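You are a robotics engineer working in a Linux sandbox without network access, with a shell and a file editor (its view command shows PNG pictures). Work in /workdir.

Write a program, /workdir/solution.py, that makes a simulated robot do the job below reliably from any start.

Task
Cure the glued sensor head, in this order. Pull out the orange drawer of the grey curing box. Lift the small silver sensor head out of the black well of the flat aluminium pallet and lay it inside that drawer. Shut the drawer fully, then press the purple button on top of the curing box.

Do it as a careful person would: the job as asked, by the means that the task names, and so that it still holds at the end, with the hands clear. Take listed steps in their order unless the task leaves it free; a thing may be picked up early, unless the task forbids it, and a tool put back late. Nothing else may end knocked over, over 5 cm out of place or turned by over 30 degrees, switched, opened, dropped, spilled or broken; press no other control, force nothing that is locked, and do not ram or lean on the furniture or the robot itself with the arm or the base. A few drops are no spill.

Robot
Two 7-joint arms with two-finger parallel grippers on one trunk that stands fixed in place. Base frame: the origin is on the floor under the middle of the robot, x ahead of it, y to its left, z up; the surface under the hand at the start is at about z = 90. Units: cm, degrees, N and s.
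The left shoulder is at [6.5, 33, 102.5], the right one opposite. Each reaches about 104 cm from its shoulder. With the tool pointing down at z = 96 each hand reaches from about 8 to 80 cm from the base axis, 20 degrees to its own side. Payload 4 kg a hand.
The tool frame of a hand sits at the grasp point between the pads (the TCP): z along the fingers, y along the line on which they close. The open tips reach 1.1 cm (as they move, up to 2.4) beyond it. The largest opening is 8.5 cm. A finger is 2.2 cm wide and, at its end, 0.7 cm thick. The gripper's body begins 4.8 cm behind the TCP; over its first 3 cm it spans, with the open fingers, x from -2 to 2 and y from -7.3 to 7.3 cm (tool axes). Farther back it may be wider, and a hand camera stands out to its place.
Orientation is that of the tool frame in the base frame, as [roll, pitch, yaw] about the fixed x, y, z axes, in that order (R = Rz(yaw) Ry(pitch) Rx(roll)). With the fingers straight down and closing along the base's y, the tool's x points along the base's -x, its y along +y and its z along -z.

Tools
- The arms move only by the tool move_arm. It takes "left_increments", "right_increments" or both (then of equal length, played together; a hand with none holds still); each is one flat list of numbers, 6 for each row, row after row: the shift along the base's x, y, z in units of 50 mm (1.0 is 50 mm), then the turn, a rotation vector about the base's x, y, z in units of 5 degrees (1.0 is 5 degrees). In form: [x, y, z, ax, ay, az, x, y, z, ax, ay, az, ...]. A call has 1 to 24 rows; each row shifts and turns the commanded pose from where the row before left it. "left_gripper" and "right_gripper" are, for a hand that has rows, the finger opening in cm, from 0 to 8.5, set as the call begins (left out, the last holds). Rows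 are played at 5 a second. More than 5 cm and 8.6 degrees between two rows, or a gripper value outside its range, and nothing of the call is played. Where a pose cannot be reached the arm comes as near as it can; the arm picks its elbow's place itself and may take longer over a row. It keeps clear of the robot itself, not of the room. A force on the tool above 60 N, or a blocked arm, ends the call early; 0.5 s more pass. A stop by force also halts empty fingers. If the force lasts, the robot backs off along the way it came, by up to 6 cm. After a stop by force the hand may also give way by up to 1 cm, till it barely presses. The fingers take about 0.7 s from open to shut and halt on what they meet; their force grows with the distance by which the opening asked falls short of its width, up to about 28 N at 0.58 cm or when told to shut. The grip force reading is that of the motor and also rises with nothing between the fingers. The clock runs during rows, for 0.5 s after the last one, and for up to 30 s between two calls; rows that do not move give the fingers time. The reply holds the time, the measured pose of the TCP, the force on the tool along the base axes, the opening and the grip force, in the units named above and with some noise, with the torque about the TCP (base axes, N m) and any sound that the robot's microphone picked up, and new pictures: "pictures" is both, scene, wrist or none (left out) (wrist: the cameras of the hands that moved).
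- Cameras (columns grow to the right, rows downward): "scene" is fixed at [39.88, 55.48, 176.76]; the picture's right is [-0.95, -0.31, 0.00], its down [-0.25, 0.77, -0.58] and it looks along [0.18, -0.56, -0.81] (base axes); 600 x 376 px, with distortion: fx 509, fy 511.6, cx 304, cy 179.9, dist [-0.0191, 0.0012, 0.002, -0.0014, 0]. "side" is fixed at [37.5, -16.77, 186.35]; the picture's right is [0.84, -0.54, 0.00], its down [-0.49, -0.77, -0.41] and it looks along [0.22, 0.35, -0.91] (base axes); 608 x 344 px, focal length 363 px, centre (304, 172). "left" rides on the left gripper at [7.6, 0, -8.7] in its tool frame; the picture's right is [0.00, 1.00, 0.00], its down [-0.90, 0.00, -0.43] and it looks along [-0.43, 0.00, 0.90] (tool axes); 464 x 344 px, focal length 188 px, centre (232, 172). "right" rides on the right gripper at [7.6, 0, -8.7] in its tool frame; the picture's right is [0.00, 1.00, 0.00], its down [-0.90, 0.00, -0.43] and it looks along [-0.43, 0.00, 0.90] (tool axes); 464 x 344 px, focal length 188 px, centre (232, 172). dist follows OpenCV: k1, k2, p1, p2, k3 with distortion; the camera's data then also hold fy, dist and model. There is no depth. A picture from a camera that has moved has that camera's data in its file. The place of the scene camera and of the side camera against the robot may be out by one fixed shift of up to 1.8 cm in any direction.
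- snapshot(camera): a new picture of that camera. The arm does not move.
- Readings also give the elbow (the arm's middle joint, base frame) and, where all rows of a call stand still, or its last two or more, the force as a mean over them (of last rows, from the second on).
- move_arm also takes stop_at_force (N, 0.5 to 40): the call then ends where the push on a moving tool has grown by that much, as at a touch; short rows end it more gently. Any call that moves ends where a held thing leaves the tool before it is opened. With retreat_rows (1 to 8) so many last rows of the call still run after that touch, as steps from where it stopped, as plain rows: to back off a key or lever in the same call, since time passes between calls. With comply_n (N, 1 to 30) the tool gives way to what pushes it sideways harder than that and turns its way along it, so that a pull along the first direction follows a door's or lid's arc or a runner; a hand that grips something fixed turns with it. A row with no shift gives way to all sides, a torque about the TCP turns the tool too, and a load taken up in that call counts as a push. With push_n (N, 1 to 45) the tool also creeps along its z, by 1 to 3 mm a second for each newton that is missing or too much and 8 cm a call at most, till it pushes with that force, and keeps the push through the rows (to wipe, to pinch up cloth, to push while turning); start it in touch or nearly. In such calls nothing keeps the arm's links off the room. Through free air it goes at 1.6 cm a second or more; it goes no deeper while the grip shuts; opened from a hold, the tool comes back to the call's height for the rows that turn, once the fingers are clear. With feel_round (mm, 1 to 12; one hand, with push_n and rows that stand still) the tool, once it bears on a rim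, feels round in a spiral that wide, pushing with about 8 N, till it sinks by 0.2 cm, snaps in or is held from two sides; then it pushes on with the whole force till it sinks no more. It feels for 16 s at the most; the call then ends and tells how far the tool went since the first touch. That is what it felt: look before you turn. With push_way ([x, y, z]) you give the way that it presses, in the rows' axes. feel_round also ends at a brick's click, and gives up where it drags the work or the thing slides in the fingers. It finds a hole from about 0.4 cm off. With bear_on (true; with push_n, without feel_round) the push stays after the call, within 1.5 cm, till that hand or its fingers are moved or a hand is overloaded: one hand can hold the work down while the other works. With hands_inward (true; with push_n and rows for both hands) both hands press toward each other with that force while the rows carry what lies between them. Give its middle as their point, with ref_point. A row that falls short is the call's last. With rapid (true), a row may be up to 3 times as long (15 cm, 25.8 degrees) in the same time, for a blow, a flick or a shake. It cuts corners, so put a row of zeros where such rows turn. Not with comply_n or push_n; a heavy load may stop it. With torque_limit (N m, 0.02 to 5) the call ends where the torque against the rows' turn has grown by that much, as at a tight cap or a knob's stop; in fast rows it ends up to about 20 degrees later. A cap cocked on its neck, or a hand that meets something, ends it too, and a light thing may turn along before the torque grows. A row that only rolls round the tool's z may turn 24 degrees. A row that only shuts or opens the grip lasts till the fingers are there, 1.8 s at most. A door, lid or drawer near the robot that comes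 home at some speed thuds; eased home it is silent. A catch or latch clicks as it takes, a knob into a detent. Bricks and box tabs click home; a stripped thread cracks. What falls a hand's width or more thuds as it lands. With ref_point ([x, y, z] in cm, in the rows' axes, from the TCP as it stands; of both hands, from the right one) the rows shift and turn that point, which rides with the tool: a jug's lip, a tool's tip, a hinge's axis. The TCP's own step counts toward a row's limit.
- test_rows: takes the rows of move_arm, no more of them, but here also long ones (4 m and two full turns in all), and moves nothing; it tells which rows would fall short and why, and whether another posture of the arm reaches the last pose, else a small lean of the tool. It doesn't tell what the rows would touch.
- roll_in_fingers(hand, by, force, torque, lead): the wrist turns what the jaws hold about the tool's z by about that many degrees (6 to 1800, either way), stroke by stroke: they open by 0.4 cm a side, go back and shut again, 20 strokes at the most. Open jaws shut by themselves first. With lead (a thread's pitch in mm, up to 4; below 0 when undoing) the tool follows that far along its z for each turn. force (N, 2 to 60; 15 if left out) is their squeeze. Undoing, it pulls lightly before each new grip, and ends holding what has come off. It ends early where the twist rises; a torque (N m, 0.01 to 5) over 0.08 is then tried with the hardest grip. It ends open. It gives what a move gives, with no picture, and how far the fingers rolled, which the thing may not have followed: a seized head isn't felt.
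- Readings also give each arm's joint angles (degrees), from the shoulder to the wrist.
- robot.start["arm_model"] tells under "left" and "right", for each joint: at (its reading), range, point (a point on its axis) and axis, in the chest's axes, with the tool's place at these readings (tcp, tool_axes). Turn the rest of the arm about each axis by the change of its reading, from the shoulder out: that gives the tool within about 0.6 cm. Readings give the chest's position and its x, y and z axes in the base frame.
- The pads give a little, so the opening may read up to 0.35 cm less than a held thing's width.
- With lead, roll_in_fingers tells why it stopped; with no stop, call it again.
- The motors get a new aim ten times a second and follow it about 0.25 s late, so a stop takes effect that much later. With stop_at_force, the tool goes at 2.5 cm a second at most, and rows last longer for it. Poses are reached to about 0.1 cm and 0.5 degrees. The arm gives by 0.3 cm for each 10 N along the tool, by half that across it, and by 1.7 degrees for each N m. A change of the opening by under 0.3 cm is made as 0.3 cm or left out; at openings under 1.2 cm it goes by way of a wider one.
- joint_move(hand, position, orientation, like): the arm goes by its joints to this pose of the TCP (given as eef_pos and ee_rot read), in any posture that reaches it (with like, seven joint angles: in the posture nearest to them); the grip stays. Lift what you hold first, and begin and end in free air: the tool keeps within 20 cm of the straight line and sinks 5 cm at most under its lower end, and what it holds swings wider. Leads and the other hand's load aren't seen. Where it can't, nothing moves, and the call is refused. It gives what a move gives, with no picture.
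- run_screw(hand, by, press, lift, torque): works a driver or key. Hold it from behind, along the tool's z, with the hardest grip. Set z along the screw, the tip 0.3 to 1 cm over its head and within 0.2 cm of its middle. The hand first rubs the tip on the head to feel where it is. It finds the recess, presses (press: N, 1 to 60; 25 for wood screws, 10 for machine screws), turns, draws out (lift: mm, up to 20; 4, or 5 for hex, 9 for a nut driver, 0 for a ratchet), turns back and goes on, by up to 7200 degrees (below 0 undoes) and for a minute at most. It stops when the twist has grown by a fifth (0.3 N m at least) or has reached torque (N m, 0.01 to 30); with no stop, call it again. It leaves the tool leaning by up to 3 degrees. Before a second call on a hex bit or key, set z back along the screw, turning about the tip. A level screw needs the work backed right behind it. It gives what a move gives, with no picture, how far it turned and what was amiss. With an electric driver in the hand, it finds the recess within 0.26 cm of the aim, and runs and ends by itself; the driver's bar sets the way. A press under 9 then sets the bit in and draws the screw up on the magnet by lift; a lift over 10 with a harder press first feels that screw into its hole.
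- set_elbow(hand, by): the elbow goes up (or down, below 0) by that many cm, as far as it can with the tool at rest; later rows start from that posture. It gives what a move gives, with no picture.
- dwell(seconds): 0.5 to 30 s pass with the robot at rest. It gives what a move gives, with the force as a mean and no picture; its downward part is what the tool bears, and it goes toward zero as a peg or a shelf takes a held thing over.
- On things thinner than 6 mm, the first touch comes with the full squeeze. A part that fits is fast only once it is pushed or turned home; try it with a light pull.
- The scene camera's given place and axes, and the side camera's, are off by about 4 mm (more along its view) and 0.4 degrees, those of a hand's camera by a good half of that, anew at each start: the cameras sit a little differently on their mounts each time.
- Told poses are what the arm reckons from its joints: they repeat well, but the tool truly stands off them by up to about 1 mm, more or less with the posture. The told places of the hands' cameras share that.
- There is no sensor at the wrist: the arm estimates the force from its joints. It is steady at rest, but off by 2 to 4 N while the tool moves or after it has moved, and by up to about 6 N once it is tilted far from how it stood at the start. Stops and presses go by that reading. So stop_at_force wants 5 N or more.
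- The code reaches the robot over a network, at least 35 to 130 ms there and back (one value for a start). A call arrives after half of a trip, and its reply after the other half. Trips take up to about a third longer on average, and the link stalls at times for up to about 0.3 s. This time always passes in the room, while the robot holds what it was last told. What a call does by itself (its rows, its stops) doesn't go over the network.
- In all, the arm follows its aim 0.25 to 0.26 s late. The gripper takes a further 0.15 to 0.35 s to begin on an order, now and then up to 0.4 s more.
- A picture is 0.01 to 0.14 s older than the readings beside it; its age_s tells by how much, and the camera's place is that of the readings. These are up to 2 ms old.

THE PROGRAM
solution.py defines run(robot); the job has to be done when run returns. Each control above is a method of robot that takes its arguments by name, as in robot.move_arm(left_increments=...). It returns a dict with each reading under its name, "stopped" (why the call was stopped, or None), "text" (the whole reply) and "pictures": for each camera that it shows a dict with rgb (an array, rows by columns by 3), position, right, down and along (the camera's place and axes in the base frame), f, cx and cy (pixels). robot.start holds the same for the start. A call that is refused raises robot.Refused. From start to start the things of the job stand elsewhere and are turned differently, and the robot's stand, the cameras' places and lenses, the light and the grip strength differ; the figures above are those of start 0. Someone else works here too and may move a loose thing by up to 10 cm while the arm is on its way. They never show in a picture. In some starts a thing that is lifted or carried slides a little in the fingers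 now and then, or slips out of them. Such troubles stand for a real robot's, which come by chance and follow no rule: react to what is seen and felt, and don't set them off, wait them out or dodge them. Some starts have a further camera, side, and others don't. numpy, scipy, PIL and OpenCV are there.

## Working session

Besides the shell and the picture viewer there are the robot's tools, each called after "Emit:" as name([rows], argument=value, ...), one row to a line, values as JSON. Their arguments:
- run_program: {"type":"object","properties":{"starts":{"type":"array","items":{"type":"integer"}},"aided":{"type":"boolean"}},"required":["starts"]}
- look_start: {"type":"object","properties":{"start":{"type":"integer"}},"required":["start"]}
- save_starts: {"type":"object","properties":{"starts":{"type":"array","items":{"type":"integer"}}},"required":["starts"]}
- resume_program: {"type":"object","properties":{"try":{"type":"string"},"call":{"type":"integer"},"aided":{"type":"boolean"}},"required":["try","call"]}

Start 0 reads:
clock: 0.0
left_eef_pos: [29.37, 23.48, 127.66]
left_ee_rot: [-180.0, 0.0, -180.0]
left_ft_force: [0.0, 0.0, 0.0]
left_torque: [0.0, 0.0, 0.0]
left_finger_gap: 8.52
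left_grip_force: 0.0
left_joint angles: [87.0, -9.3, 50.4, 68.4, 8.0, 117.4, 146.7]
left_elbow: [6.39, 39.41, 144.09]
right_eef_pos: [37.39, -4.19, 124.81]
right_ee_rot: [180.0, -0.1, -180.0]
right_ft_force: [0.0, 0.0, 0.0]
right_torque: [0.0, 0.0, 0.0]
right_finger_gap: 8.52
right_grip_force: 0.0
right_joint angles: [42.4, 20.0, 0.1, 44.1, -0.1, 116.0, 137.7]
right_elbow: [16.99, -23.69, 141.99]
chest position: [-0.01, -0.01, 102.49]
chest axes: [[1.0, 0.0, 0.0], [0.0, 1.0, 0.0], [0.0, 0.0, 1.0]]
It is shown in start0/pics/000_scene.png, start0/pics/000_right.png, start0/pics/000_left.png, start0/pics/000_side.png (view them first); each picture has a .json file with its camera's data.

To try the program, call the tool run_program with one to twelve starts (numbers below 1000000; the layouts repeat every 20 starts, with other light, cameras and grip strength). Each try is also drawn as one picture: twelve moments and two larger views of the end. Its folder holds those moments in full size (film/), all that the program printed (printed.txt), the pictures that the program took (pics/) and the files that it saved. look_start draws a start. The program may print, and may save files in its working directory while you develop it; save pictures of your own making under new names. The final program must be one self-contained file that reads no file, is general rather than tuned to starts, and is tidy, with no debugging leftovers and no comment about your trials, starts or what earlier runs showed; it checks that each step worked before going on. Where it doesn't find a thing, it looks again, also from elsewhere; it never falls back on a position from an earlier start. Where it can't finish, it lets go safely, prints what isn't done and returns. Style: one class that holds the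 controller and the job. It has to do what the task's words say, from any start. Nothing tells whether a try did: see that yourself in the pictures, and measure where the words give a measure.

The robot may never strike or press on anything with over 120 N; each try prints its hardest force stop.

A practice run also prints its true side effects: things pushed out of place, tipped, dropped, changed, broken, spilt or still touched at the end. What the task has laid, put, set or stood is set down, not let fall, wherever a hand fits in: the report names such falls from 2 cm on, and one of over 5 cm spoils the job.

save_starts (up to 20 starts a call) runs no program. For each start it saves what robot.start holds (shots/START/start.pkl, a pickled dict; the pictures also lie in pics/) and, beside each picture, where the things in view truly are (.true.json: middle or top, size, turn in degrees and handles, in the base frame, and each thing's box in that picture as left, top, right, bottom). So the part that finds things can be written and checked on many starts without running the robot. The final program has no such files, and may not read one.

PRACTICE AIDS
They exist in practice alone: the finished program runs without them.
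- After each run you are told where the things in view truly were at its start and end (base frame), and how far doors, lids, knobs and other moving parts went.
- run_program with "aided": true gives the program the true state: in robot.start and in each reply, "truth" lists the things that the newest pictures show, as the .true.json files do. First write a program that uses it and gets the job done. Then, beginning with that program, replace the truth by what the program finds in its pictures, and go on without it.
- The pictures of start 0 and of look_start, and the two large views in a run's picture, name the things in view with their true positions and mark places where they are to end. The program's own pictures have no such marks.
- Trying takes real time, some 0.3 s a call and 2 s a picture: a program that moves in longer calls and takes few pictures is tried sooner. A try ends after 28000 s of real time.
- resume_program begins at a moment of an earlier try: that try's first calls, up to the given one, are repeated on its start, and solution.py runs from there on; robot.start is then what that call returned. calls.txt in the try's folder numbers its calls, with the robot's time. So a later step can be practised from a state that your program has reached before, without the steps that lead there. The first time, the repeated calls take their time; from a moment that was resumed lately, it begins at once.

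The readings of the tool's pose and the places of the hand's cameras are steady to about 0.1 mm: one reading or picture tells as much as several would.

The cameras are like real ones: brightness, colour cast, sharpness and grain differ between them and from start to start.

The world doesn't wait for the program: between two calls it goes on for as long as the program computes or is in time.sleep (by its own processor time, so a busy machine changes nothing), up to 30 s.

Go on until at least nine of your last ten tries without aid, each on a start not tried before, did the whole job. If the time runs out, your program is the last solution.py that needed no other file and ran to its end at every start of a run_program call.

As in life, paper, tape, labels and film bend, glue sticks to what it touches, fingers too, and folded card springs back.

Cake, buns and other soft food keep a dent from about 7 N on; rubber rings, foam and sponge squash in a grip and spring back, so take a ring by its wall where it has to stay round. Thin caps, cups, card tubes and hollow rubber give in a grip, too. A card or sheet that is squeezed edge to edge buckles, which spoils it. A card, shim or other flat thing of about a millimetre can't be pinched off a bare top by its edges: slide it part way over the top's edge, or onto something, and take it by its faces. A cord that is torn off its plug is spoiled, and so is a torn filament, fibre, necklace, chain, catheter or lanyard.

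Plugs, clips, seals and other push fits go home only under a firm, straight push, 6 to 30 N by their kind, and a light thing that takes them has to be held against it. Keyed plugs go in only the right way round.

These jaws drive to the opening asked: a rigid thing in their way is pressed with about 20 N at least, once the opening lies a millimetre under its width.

```bash
cd /workdir; ls -laR . | head -50; cat start0/pics/*.json; nproc; free -g; python3 -c "import cv2, scipy, numpy; print(cv2.__version__, scipy.__version__, numpy.__version__)"; pip list 2>/dev/null
```

```text
.:
total 16
drwxr-xr-x  4 agent agent 4096 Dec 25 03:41 .
drwxr-xr-x 22 root  root  4096 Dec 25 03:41 ..
drwxr-xr-x  2 agent agent 4096 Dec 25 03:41 pics
drwxr-xr-x  3 agent agent 4096 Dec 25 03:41 start0

./pics:
total 8
drwxr-xr-x 2 agent agent 4096 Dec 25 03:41 .
drwxr-xr-x 4 agent agent 4096 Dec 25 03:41 ..

./start0:
total 12
drwxr-xr-x 3 agent agent 4096 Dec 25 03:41 .
drwxr-xr-x 4 agent agent 4096 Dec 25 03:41 ..
drwxr-xr-x 2 agent agent 4096 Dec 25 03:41 pics

./start0/pics:
total 1060
drwxr-xr-x 2 agent agent   4096 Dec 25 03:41 .
drwxr-xr-x 3 agent agent   4096 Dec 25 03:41 ..
-rw-r--r-- 1 agent agent    195 Jan  1  1970 000_left.json
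-rw-r--r-- 1 agent agent 186658 Jan  1  1970 000_left.png
-rw-r--r-- 1 agent agent    193 Jan  1  1970 000_right.json
-rw-r--r-- 1 agent agent 220683 Jan  1  1970 000_right.png
-rw-r--r-- 1 agent agent    275 Jan  1  1970 000_scene.json
-rw-r--r-- 1 agent agent 330939 Jan  1  1970 000_scene.png
-rw-r--r-- 1 agent agent    193 Jan  1  1970 000_side.json
-rw-r--r-- 1 agent agent 318654 Jan  1  1970 000_side.png
{"position": [21.75, 23.44, 136.34], "right": [-0.0009, 1.0, -0.0015], "down": [0.9029, 0.0013, 0.4299], "along": [0.4299, -0.0009, -0.9029], "f": 188.2, "cx": 232.0, "cy": 172.0, "age_s": 0.041}{"position": [29.71, -4.2, 133.53], "right": [-0.0013, 1.0, -0.0015], "down": [0.9034, 0.0019, 0.4289], "along": [0.4289, -0.0007, -0.9034], "f": 188.2, "cx": 232.0, "cy": 172.0, "age_s": 0.04}{"position": [39.88, 55.48, 176.76], "right": [-0.9516, -0.3075, 0.0], "down": [-0.2496, 0.7725, -0.5839], "along": [0.1796, -0.5557, -0.8118], "f": 509.0, "cx": 304.0, "cy": 179.9, "fy": 511.6, "dist": [-0.0191, 0.0012, 0.002, -0.0014, 0], "model": "radial", "age_s": 0.077}{"position": [37.5, -16.77, 186.35], "right": [0.8417, -0.54, 0.0], "down": [-0.4917, -0.7664, -0.4134], "along": [0.2232, 0.348, -0.9105], "f": 363.2, "cx": 304.0, "cy": 172.0, "age_s": 0.057}2
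               total        used        free      shared  buff/cache   available
Mem:               3           0           3           0           0           3
Swap:              0           0           0
4.12.0 1.16.1 2.3.5
```

View /workdir/start0/pics/000_scene.png

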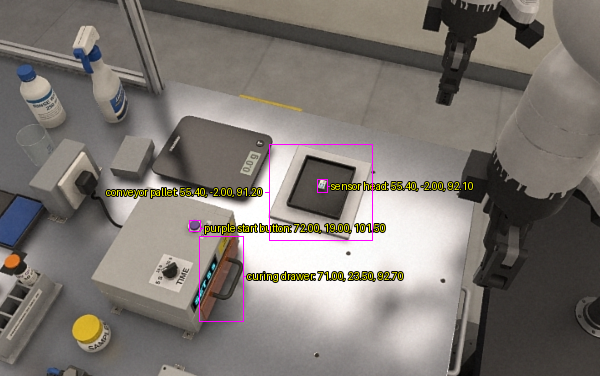

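View /workdir/start0/pics/000_right.png

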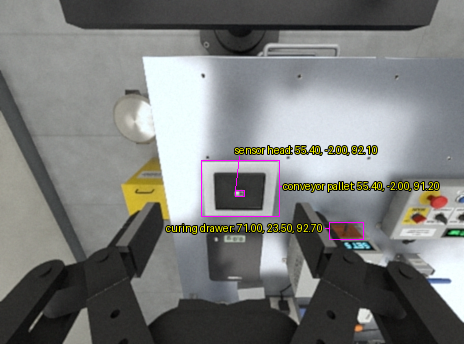

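View /workdir/start0/pics/000_left.png

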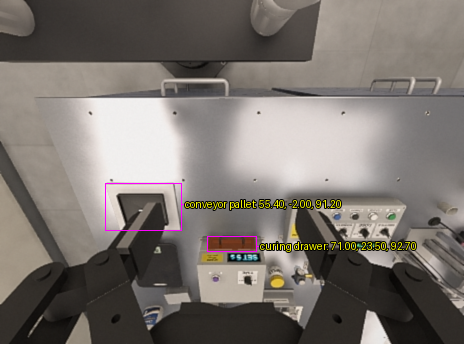

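View /workdir/start0/pics/000_side.png

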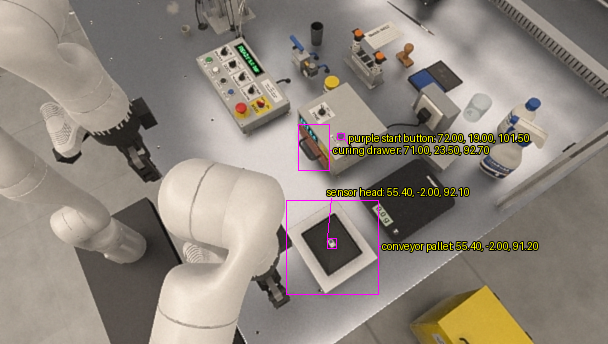

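Emit:
save_starts(starts=[0,1,2,3,4,5,6,7,8,9,10,11,12,13,14,15,16,17,18,19])

```text
shots/0: start.pkl, pics/000_scene.true.json, pics/000_right.true.json, pics/000_left.true.json, pics/000_side.true.json
shots/1: start.pkl, pics/000_scene.true.json, pics/000_right.true.json, pics/000_left.true.json, pics/000_side.true.json
shots/2: start.pkl, pics/000_scene.true.json, pics/000_right.true.json, pics/000_left.true.json, pics/000_side.true.json
shots/3: start.pkl, pics/000_scene.true.json, pics/000_right.true.json, pics/000_left.true.json, pics/000_side.true.json
shots/4: start.pkl, pics/000_scene.true.json, pics/000_right.true.json, pics/000_left.true.json, pics/000_side.true.json
shots/5: start.pkl, pics/000_scene.true.json, pics/000_right.true.json, pics/000_left.true.json, pics/000_side.true.json
shots/6: start.pkl, pics/000_scene.true.json, pics/000_right.true.json, pics/000_left.true.json, pics/000_side.true.json
shots/7: start.pkl, pics/000_scene.true.json, pics/000_right.true.json, pics/000_left.true.json, pics/000_side.true.json
shots/8: start.pkl, pics/000_scene.true.json, pics/000_right.true.json, pics/000_left.true.json, pics/000_side.true.json
shots/9: start.pkl, pics/000_scene.true.json, pics/000_right.true.json, pics/000_left.true.json, pics/000_side.true.json
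shots/10: start.pkl, pics/000_scene.true.json, pics/000_right.true.json, pics/000_left.true.json, pics/000_side.true.json
shots/11: start.pkl, pics/000_scene.true.json, pics/000_right.true.json, pics/000_left.true.json, pics/000_side.true.json
shots/12: start.pkl, pics/000_scene.true.json, pics/000_right.true.json, pics/000_left.true.json, pics/000_side.true.json
shots/13: start.pkl, pics/000_scene.true.json, pics/000_right.true.json, pics/000_left.true.json, pics/000_side.true.json
shots/14: start.pkl, pics/000_scene.true.json, pics/000_right.true.json, pics/000_left.true.json, pics/000_side.true.json
shots/15: start.pkl, pics/000_scene.true.json, pics/000_right.true.json, pics/000_left.true.json, pics/000_side.true.json
shots/16: start.pkl, pics/000_scene.true.json, pics/000_right.true.json, pics/000_left.true.json, pics/000_side.true.json
shots/17: start.pkl, pics/000_scene.true.json, pics/000_right.true.json, pics/000_left.true.json, pics/000_side.true.json
shots/18: start.pkl, pics/000_scene.true.json, pics/000_right.true.json, pics/000_left.true.json, pics/000_side.true.json
shots/19: start.pkl, pics/000_scene.true.json, pics/000_right.true.json, pics/000_left.true.json, pics/000_side.true.json
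```

```bash
cd /workdir; ls -R shots/0 shots/1; cat shots/0/pics/000_scene.true.json; echo; python3 -c "
import pickle
s=pickle.load(open('shots/0/start.pkl','rb'))
for k,v in s.items():
    if k=='pictures':
        for c,p in v.items(): print(c,{a:(b if a!='rgb' else b.shape) for a,b in p.items()})
    else: print(k,repr(v))
"
```

```text
shots/0:
pics
start.pkl

shots/0/pics:
000_left.json
000_left.png
000_left.true.json
000_right.json
000_right.png
000_right.true.json
000_scene.json
000_scene.png
000_scene.true.json
000_side.json
000_side.png
000_side.true.json

shots/1:
pics
start.pkl

shots/1/pics:
000_left.json
000_left.png
000_left.true.json
000_right.json
000_right.png
000_right.true.json
000_scene.json
000_scene.png
000_scene.true.json
000_side.json
000_side.png
000_side.true.json
{"time_s": 0.0, "things": [{"name": "curing drawer", "centre": [71.0, 23.5, 92.7], "handles": [[63.4, 23.5, 94.2]], "moves": "slides", "axis": [-1.0, 0.0, 0.0], "now": 0.0, "shut_open": [0.0, 11.5], "box": [199, 236, 243, 321]}, {"name": "sensor head", "centre": [55.4, -2.0, 92.1], "size": [2.1, 1.3, 1.0], "yaw": -90.0, "tilt": 0, "foot_top_z": [91.6, 92.6], "box": [317, 179, 327, 192]}, {"name": "purple start button", "centre": [72.0, 19.0, 101.5], "handles": [[72.0, 19.0, 101.9]], "moves": "slides", "axis": [0.0, 0.0, -1.0], "now": -0.0, "shut_open": [0.0, 0.3], "box": [189, 220, 200, 231]}, {"name": "conveyor pallet", "centre": [55.4, -2.0, 91.2], "size": [19.0, 16.5, 2.4], "yaw": -90.0, "tilt": 0, "foot_top_z": [90.0, 92.4], "box": [269, 144, 372, 240]}]}
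stopped None
text 'clock: 0.0\nleft_eef_pos: [29.37, 23.48, 127.66]\nleft_ee_rot: [-180.0, 0.0, -180.0]\nleft_ft_force: [0.0, 0.0, 0.0]\nleft_torque: [0.0, 0.0, 0.0]\nleft_finger_gap: 8.52\nleft_grip_force: 0.0\nleft_joint angles: [87.0, -9.3, 50.4, 68.4, 8.0, 117.4, 146.7]\nleft_elbow: [6.39, 39.41, 144.09]\nright_eef_pos: [37.39, -4.19, 124.81]\nright_ee_rot: [180.0, -0.1, -180.0]\nright_ft_force: [0.0, 0.0, 0.0]\nright_torque: [0.0, 0.0, 0.0]\nright_finger_gap: 8.52\nright_grip_force: 0.0\nright_joint angles: [42.4, 20.0, 0.1, 44.1, -0.1, 116.0, 137.7]\nright_elbow: [16.99, -23.69, 141.99]\nchest position: [-0.01, -0.01, 102.49]\nchest axes: [[1.0, 0.0, 0.0], [0.0, 1.0, 0.0], [0.0, 0.0, 1.0]]'
clock 0.0
left_eef_pos [29.37, 23.48, 127.66]
left_ee_rot [-180.0, 0.0, -180.0]
left_ft_force [0.0, 0.0, 0.0]
left_torque [0.0, 0.0, 0.0]
left_finger_gap 8.52
left_grip_force 0.0
left_joint angles [87.0, -9.3, 50.4, 68.4, 8.0, 117.4, 146.7]
left_elbow [6.39, 39.41, 144.09]
right_eef_pos [37.39, -4.19, 124.81]
right_ee_rot [180.0, -0.1, -180.0]
right_ft_force [0.0, 0.0, 0.0]
right_torque [0.0, 0.0, 0.0]
right_finger_gap 8.52
right_grip_force 0.0
right_joint angles [42.4, 20.0, 0.1, 44.1, -0.1, 116.0, 137.7]
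right_elbow [16.99, -23.69, 141.99]
chest position [-0.01, -0.01, 102.49]
chest axes [[1.0, 0.0, 0.0], [0.0, 1.0, 0.0], [0.0, 0.0, 1.0]]
scene {'position': array([ 39.88,  55.48, 176.76]), 'right': array([-0.9516, -0.3075,  0.    ]), 'down': array([-0.2496,  0.7725, -0.5839]), 'along': array([ 0.1796, -0.5557, -0.8118]), 'f': 509.0, 'cx': 304.0, 'cy': 179.9, 'fy': 511.6, 'dist': array([-0.0191,  0.0012,  0.002 , -0.0014,  0.    ]), 'model': 'radial', 'age_s': 0.077, 'rgb': (376, 600, 3)}
right {'position': array([ 29.71,  -4.2 , 133.53]), 'right': array([-0.0013,  1.    , -0.0015]), 'down': array([0.9034, 0.0019, 0.4289]), 'along': array([ 4.289e-01, -7.000e-04, -9.034e-01]), 'f': 188.2, 'cx': 232.0, 'cy': 172.0, 'age_s': 0.04, 'rgb': (344, 464, 3)}
left {'position': array([ 21.75,  23.44, 136.34]), 'right': array([-9.0e-04,  1.0e+00, -1.5e-03]), 'down': array([0.9029, 0.0013, 0.4299]), 'along': array([ 4.299e-01, -9.000e-04, -9.029e-01]), 'f': 188.2, 'cx': 232.0, 'cy': 172.0, 'age_s': 0.041, 'rgb': (344, 464, 3)}
side {'position': array([ 37.5 , -16.77, 186.35]), 'right': array([ 0.8417, -0.54  ,  0.    ]), 'down': array([-0.4917, -0.7664, -0.4134]), 'along': array([ 0.2232,  0.348 , -0.9105]), 'f': 363.2, 'cx': 304.0, 'cy': 172.0, 'age_s': 0.057, 'rgb': (344, 608, 3)}
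arm_model {'left': {'at': [87.03, -9.31, 50.4, 68.37, 8.04, 117.38, 146.7], 'range': [[-175.0, 175.0], [-126.0, 126.0], [-175.0, 175.0], [2.0, 145.0], [-175.0, 175.0], [-117.0, 117.0], [-175.0, 175.0]], 'point': [[6.0, 33.0, -12.84], [6.54, 33.03, 0.0], [7.0, 36.46, 20.76], [6.44, 39.35, 41.6], [21.54, 28.69, 51.26], [29.39, 23.51, 56.13], [29.37, 23.49, 39.38]], 'axis': [[0.0, 0.0, -1.0], [0.9987, 0.0518, 0.0], [-0.0084, 0.1615, 0.9868], [0.5972, 0.7923, -0.1246], [0.7425, -0.4874, 0.4595], [0.549, 0.8359, -0.0004], [-0.0005, -0.0002, -1.0]], 'slides': [False, False, False, False, False, False, False], 'tcp': [29.37, 23.49, 25.18], 'tool_axes': [[-1.0, -0.0001, 0.0005], [-0.0001, 1.0, -0.0002], [-0.0005, -0.0002, -1.0]]}, 'right': {'at': [42.44, 19.95, 0.15, 44.14, -0.1, 115.98, 137.7], 'range': [[-175.0, 175.0], [-126.0, 126.0], [-175.0, 175.0], [2.0, 145.0], [-175.0, 175.0], [-117.0, 117.0], [-175.0, 175.0]], 'point': [[6.0, -33.0, -12.84], [6.36, -33.4, 0.0], [12.09, -29.02, 19.78], [16.96, -23.71, 39.55], [30.39, -10.61, 48.66], [37.43, -4.18, 53.28], [37.39, -4.17, 36.54]], 'axis': [[0.0, 0.0, 1.0], [-0.6748, 0.738, 0.0], [-0.2519, -0.2303, -0.94], [-0.673, 0.7396, -0.0009], [-0.665, -0.6057, -0.4369], [-0.6736, 0.7391, 0.0007], [0.0014, 0.0003, 1.0]], 'slides': [False, False, False, False, False, False, False], 'tcp': [37.37, -4.18, 22.33], 'tool_axes': [[-1.0, -0.0008, 0.0014], [-0.0008, 1.0, -0.0003], [-0.0014, -0.0003, -1.0]]}}
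```

```bash
cd /workdir; cat > tab.py <<'E'
import pickle,json,glob,sys,numpy as np
for i in map(int,sys.argv[1:]):
    s=pickle.load(open(f'shots/{i}/start.pkl','rb'))
    T={}
    for f in glob.glob(f'shots/{i}/pics/*.true.json'):
        for t in json.load(open(f))['things']: T[t['name']]=t
    d=T['curing drawer'];h=T['sensor head'];b=T['purple start button'];p=T['conveyor pallet']
    a=np.degrees(np.arctan2(-d['axis'][1],-d['axis'][0]))
    ax=np.array(d['axis']);lat=np.array([ax[1],-ax[0],0])
    db=np.array(b['handles'][0])-d['handles'][0]
    print(i,list(s['pictures']),'dr',d['centre'],'h',d['handles'],'yaw %.1f'%a,d['shut_open'],'btn',b['handles'],'rel %.1f %.1f %.1f'%(-db@ax,db@lat,db[2]))
    print('     head',h['centre'],h['size'],h['yaw'],'pal',p['centre'],p['size'],p['yaw'],'L',s['left_eef_pos'],'R',s['right_eef_pos'],'sc',s['pictures']['scene']['position'],s['pictures']['scene']['f'],s['pictures']['left']['f'],s['pictures']['left']['rgb'].shape, [k for k in T if k not in ('curing drawer','sensor head','purple start button','conveyor pallet')])
E
python3 tab.py $(seq 0 19)
python3 - <<'E'
from PIL import Image
for c in ['scene','left','right','side']:
  for k in range(2):
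    ims=[Image.open(f'shots/{i}/pics/000_{c}.png') for i in range(k*10,k*10+10)]
    W=max(i.width for i in ims);H=max(i.height for i in ims)
    M=Image.new('RGB',(W*3,H*4))
    for j,im in enumerate(ims): M.paste(im,((j%3)*W,(j//3)*H))
    M.save(f'/tmp/m_{c}{k}.png')
E
```

```text
0 ['scene', 'right', 'left', 'side'] dr [71.0, 23.5, 92.7] h [[63.4, 23.5, 94.2]] yaw -0.0 [0.0, 11.5] btn [[72.0, 19.0, 101.9]] rel 8.6 -4.5 7.7
     head [55.4, -2.0, 92.1] [2.1, 1.3, 1.0] -90.0 pal [55.4, -2.0, 91.2] [19.0, 16.5, 2.4] -90.0 L [29.37, 23.48, 127.66] R [37.39, -4.19, 124.81] sc [ 39.88  55.48 176.76] 509.0 188.2 (344, 464, 3) []
1 ['scene', 'right', 'left', 'side'] dr [71.0, 28.5, 92.7] h [[63.4, 28.5, 94.2]] yaw -0.0 [0.0, 11.5] btn [[72.0, 24.0, 101.9]] rel 8.6 -4.5 7.7
     head [43.7, 3.0, 92.1] [2.1, 1.3, 1.0] -90.0 pal [43.7, 3.0, 91.2] [19.0, 16.5, 2.4] -90.0 L [33.29, 31.7, 124.82] R [37.35, -4.63, 124.86] sc [ 43.15  71.87 172.01] 509.0 188.2 (344, 464, 3) ['red emergency stop button', 'main switch', 'cure time dial']
2 ['scene', 'right', 'left', 'side'] dr [66.0, 23.5, 92.7] h [[58.4, 23.5, 94.2]] yaw -0.0 [0.0, 11.5] btn [[67.0, 19.0, 101.9]] rel 8.6 -4.5 7.7
     head [45.0, -5.5, 92.1] [2.1, 1.3, 1.0] -90.0 pal [45.0, -5.5, 91.2] [19.0, 16.5, 2.4] -90.0 L [29.67, 23.17, 124.87] R [37.36, -4.36, 124.81] sc [ 29.27  74.44 155.2 ] 509.0 188.2 (344, 464, 3) ['red emergency stop button', 'cure time dial', 'bench scale tare button', 'main switch']
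3 ['scene', 'right', 'left', 'side'] dr [71.0, 8.5, 92.7] h [[63.4, 8.5, 94.2]] yaw -0.0 [0.0, 11.5] btn [[72.0, 4.0, 101.9]] rel 8.6 -4.5 7.7
     head [50.0, -12.9, 92.1] [2.1, 1.3, 1.0] -90.0 pal [50.0, -12.9, 91.2] [19.0, 16.5, 2.4] -90.0 L [33.1, 17.96, 124.82] R [36.26, -10.24, 124.91] sc [ 52.42 -44.56 177.98] 509.0 188.2 (344, 464, 3) ['red emergency stop button', 'main switch', 'blue reset button', 'conveyor switch', 'black camera button']
4 ['scene', 'right', 'left', 'side'] dr [71.0, 8.5, 92.7] h [[63.4, 8.5, 94.2]] yaw -0.0 [0.0, 11.5] btn [[72.0, 4.0, 101.9]] rel 8.6 -4.5 7.7
     head [44.4, -17.0, 92.1] [2.1, 1.3, 1.0] -90.0 pal [44.4, -17.0, 91.2] [19.0, 16.5, 2.4] -90.0 L [35.11, 13.63, 124.9] R [34.03, -16.01, 124.84] sc [ 50.43  49.51 177.09] 509.0 188.2 (344, 464, 3) ['red emergency stop button', 'main switch', 'blue reset button', 'cure time dial', 'conveyor switch']
5 ['scene', 'right', 'left', 'side'] dr [71.0, 8.5, 92.7] h [[63.4, 8.5, 94.2]] yaw -0.0 [0.0, 11.5] btn [[72.0, 4.0, 101.9]] rel 8.6 -4.5 7.7
     head [52.6, -17.0, 92.1] [2.1, 1.3, 1.0] -90.0 pal [52.6, -17.0, 91.2] [19.0, 16.5, 2.4] -90.0 L [34.1, 15.99, 124.82] R [35.67, -11.93, 124.86] sc [ 10.92 -51.74 156.67] 432.1 188.2 (344, 464, 3) ['red emergency stop button', 'main switch', 'blue reset button', 'conveyor switch', 'cure time dial']
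6 ['scene', 'right', 'left', 'side'] dr [66.0, 13.5, 92.7] h [[58.4, 13.5, 94.2]] yaw -0.0 [0.0, 11.5] btn [[67.0, 9.0, 101.9]] rel 8.6 -4.5 7.7
     head [39.2, -12.0, 92.1] [2.1, 1.3, 1.0] -90.0 pal [39.2, -12.0, 91.2] [19.0, 16.5, 2.4] -90.0 L [32.46, 19.06, 124.87] R [36.03, -10.86, 124.88] sc [ 33.29 -93.01 180.59] 509.0 188.2 (344, 464, 3) ['red emergency stop button', 'main switch', 'cure time dial', 'blue reset button', 'conveyor switch', 'black camera button']
7 ['scene', 'right', 'left', 'side'] dr [66.0, 23.5, 92.7] h [[58.4, 23.5, 94.2]] yaw -0.0 [0.0, 11.5] btn [[67.0, 19.0, 101.9]] rel 8.6 -4.5 7.7
     head [54.2, -2.0, 92.1] [2.1, 1.3, 1.0] -90.0 pal [54.2, -2.0, 91.2] [19.0, 16.5, 2.4] -90.0 L [30.09, 22.64, 124.83] R [37.39, -4.12, 124.88] sc [ 21.74  65.97 160.32] 509.0 188.2 (344, 464, 3) ['red emergency stop button', 'cure time dial', 'bench scale tare button', 'main switch']
8 ['scene', 'right', 'left', 'side'] dr [71.0, 18.5, 92.7] h [[63.4, 18.5, 94.2]] yaw -0.0 [0.0, 11.5] btn [[72.0, 14.0, 101.9]] rel 8.6 -4.5 7.7
     head [56.1, -7.0, 92.1] [2.1, 1.3, 1.0] -90.0 pal [56.1, -7.0, 91.2] [19.0, 16.5, 2.4] -90.0 L [29.89, 22.91, 124.85] R [37.38, -4.37, 124.83] sc [ 34.33 -48.79 166.15] 449.8 188.2 (344, 464, 3) ['red emergency stop button']
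9 ['scene', 'right', 'left', 'side'] dr [66.0, 13.5, 92.7] h [[58.4, 13.5, 94.2]] yaw -0.0 [0.0, 11.5] btn [[67.0, 9.0, 101.9]] rel 8.6 -4.5 7.7
     head [51.1, -12.0, 92.1] [2.1, 1.3, 1.0] -90.0 pal [51.1, -12.0, 91.2] [19.0, 16.5, 2.4] -90.0 L [33.79, 16.69, 124.87] R [36.82, -7.72, 124.81] sc [ 53.55 -93.62 173.12] 509.0 188.2 (344, 464, 3) ['red emergency stop button', 'main switch', 'cure time dial', 'blue reset button', 'conveyor switch']
10 ['scene', 'right', 'left', 'side'] dr [66.0, 13.5, 92.7] h [[58.4, 13.5, 94.2]] yaw -0.0 [0.0, 11.5] btn [[67.0, 9.0, 101.9]] rel 8.6 -4.5 7.7
     head [38.9, -12.0, 92.1] [2.1, 1.3, 1.0] -90.0 pal [38.9, -12.0, 91.2] [19.0, 16.5, 2.4] -90.0 L [30.68, 21.71, 124.84] R [36.95, -6.79, 124.85] sc [ 34.58 -50.81 174.48] 473.4 188.2 (344, 464, 3) ['red emergency stop button', 'main switch', 'blue reset button', 'conveyor switch', 'cure time dial', 'black camera button']
11 ['scene', 'right', 'left', 'side'] dr [66.0, 23.5, 92.7] h [[58.4, 23.5, 94.2]] yaw -0.0 [0.0, 11.5] btn [[67.0, 19.0, 101.9]] rel 8.6 -4.5 7.7
     head [48.4, -2.0, 92.1] [2.1, 1.3, 1.0] -90.0 pal [48.4, -2.0, 91.2] [19.0, 16.5, 2.4] -90.0 L [33.46, 31.56, 124.82] R [37.52, -3.12, 124.88] sc [ 12.49 -79.06 171.44] 509.0 188.2 (344, 464, 3) ['red emergency stop button', 'main switch', 'blue reset button', 'cure time dial', 'conveyor switch', 'black camera button', 'transfer switch', 'bench scale tare button']
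12 ['scene', 'right', 'left', 'side'] dr [71.0, 23.5, 92.7] h [[63.4, 23.5, 94.2]] yaw -0.0 [0.0, 11.5] btn [[72.0, 19.0, 101.9]] rel 8.6 -4.5 7.7
     head [58.8, -2.0, 92.1] [2.1, 1.3, 1.0] -90.0 pal [58.8, -2.0, 91.2] [19.0, 16.5, 2.4] -90.0 L [27.7, 25.43, 124.87] R [36.77, -7.81, 124.85] sc [ 41.61  71.11 162.87] 509.0 188.2 (344, 464, 3) ['red emergency stop button']
13 ['scene', 'right', 'left', 'side'] dr [66.0, 13.5, 92.7] h [[58.4, 13.5, 94.2]] yaw -0.0 [0.0, 11.5] btn [[67.0, 9.0, 101.9]] rel 8.6 -4.5 7.7
     head [52.6, -12.0, 92.1] [2.1, 1.3, 1.0] -90.0 pal [52.6, -12.0, 91.2] [19.0, 16.5, 2.4] -90.0 L [31.59, 20.42, 124.83] R [35.29, -13.06, 124.85] sc [ 54.29 -84.39 184.65] 509.0 188.2 (344, 464, 3) ['red emergency stop button', 'main switch', 'blue reset button', 'cure time dial', 'conveyor switch', 'black camera button']
14 ['scene', 'right', 'left', 'side'] dr [66.0, 23.5, 92.7] h [[58.4, 23.5, 94.2]] yaw -0.0 [0.0, 11.5] btn [[67.0, 19.0, 101.9]] rel 8.6 -4.5 7.7
     head [41.5, -2.0, 92.1] [2.1, 1.3, 1.0] -90.0 pal [41.5, -2.0, 91.2] [19.0, 16.5, 2.4] -90.0 L [27.87, 25.25, 124.88] R [37.56, -2.01, 124.85] sc [ 37.1   77.23 157.66] 509.0 188.2 (344, 464, 3) ['red emergency stop button', 'bench scale tare button', 'main switch']
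15 ['scene', 'right', 'left', 'side'] dr [66.0, 23.5, 92.7] h [[58.4, 23.5, 94.2]] yaw -0.0 [0.0, 11.5] btn [[67.0, 19.0, 101.9]] rel 8.6 -4.5 7.7
     head [49.2, -2.0, 92.1] [2.1, 1.3, 1.0] -90.0 pal [49.2, -2.0, 91.2] [19.0, 16.5, 2.4] -90.0 L [32.82, 32.21, 124.85] R [37.48, -3.18, 124.84] sc [ 39.98  73.06 160.81] 509.0 188.2 (344, 464, 3) ['red emergency stop button', 'main switch', 'blue reset button', 'conveyor switch', 'cure time dial', 'black camera button', 'transfer switch', 'bench scale tare button']
16 ['scene', 'right', 'left', 'side'] dr [76.0, 13.5, 92.7] h [[68.4, 13.5, 94.2]] yaw -0.0 [0.0, 11.5] btn [[77.0, 9.0, 101.9]] rel 8.6 -4.5 7.7
     head [63.6, -12.0, 92.1] [2.1, 1.3, 1.0] -90.0 pal [63.6, -12.0, 91.2] [19.0, 16.5, 2.4] -90.0 L [32.87, 18.28, 124.84] R [36.31, -10.05, 124.89] sc [ 63.28 -90.29 179.47] 509.0 188.2 (344, 464, 3) ['red emergency stop button']
17 ['scene', 'right', 'left', 'side'] dr [66.0, 23.5, 92.7] h [[58.4, 23.5, 94.2]] yaw -0.0 [0.0, 11.5] btn [[67.0, 19.0, 101.9]] rel 8.6 -4.5 7.7
     head [54.5, -2.0, 92.1] [2.1, 1.3, 1.0] -90.0 pal [54.5, -2.0, 91.2] [19.0, 16.5, 2.4] -90.0 L [31.29, 20.9, 124.82] R [37.53, -1.29, 124.74] sc [ 22.4   66.55 159.99] 509.0 188.2 (344, 464, 3) ['red emergency stop button', 'cure time dial', 'bench scale tare button', 'main switch']
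18 ['scene', 'right', 'left', 'side'] dr [66.0, 23.5, 92.7] h [[58.4, 23.5, 94.2]] yaw -0.0 [0.0, 11.5] btn [[67.0, 19.0, 101.9]] rel 8.6 -4.5 7.7
     head [49.5, -2.0, 92.1] [2.1, 1.3, 1.0] -90.0 pal [49.5, -2.0, 91.2] [19.0, 16.5, 2.4] -90.0 L [33.19, 31.9, 124.84] R [37.6, -2.07, 124.78] sc [ 64.52  61.49 171.43] 509.0 188.2 (344, 464, 3) ['red emergency stop button', 'main switch', 'blue reset button', 'conveyor switch', 'cure time dial', 'black camera button', 'transfer switch', 'bench scale tare button']
19 ['scene', 'right', 'left', 'side'] dr [66.0, 23.5, 92.7] h [[58.4, 23.5, 94.2]] yaw -0.0 [0.0, 11.5] btn [[67.0, 19.0, 101.9]] rel 8.6 -4.5 7.7
     head [49.5, -2.0, 92.1] [2.1, 1.3, 1.0] -90.0 pal [49.5, -2.0, 91.2] [19.0, 16.5, 2.4] -90.0 L [31.12, 21.09, 127.93] R [37.55, -2.24, 124.89] sc [ 22.48  67.61 159.36] 509.0 188.2 (344, 464, 3) ['red emergency stop button', 'bench scale tare button', 'cure time dial']
```

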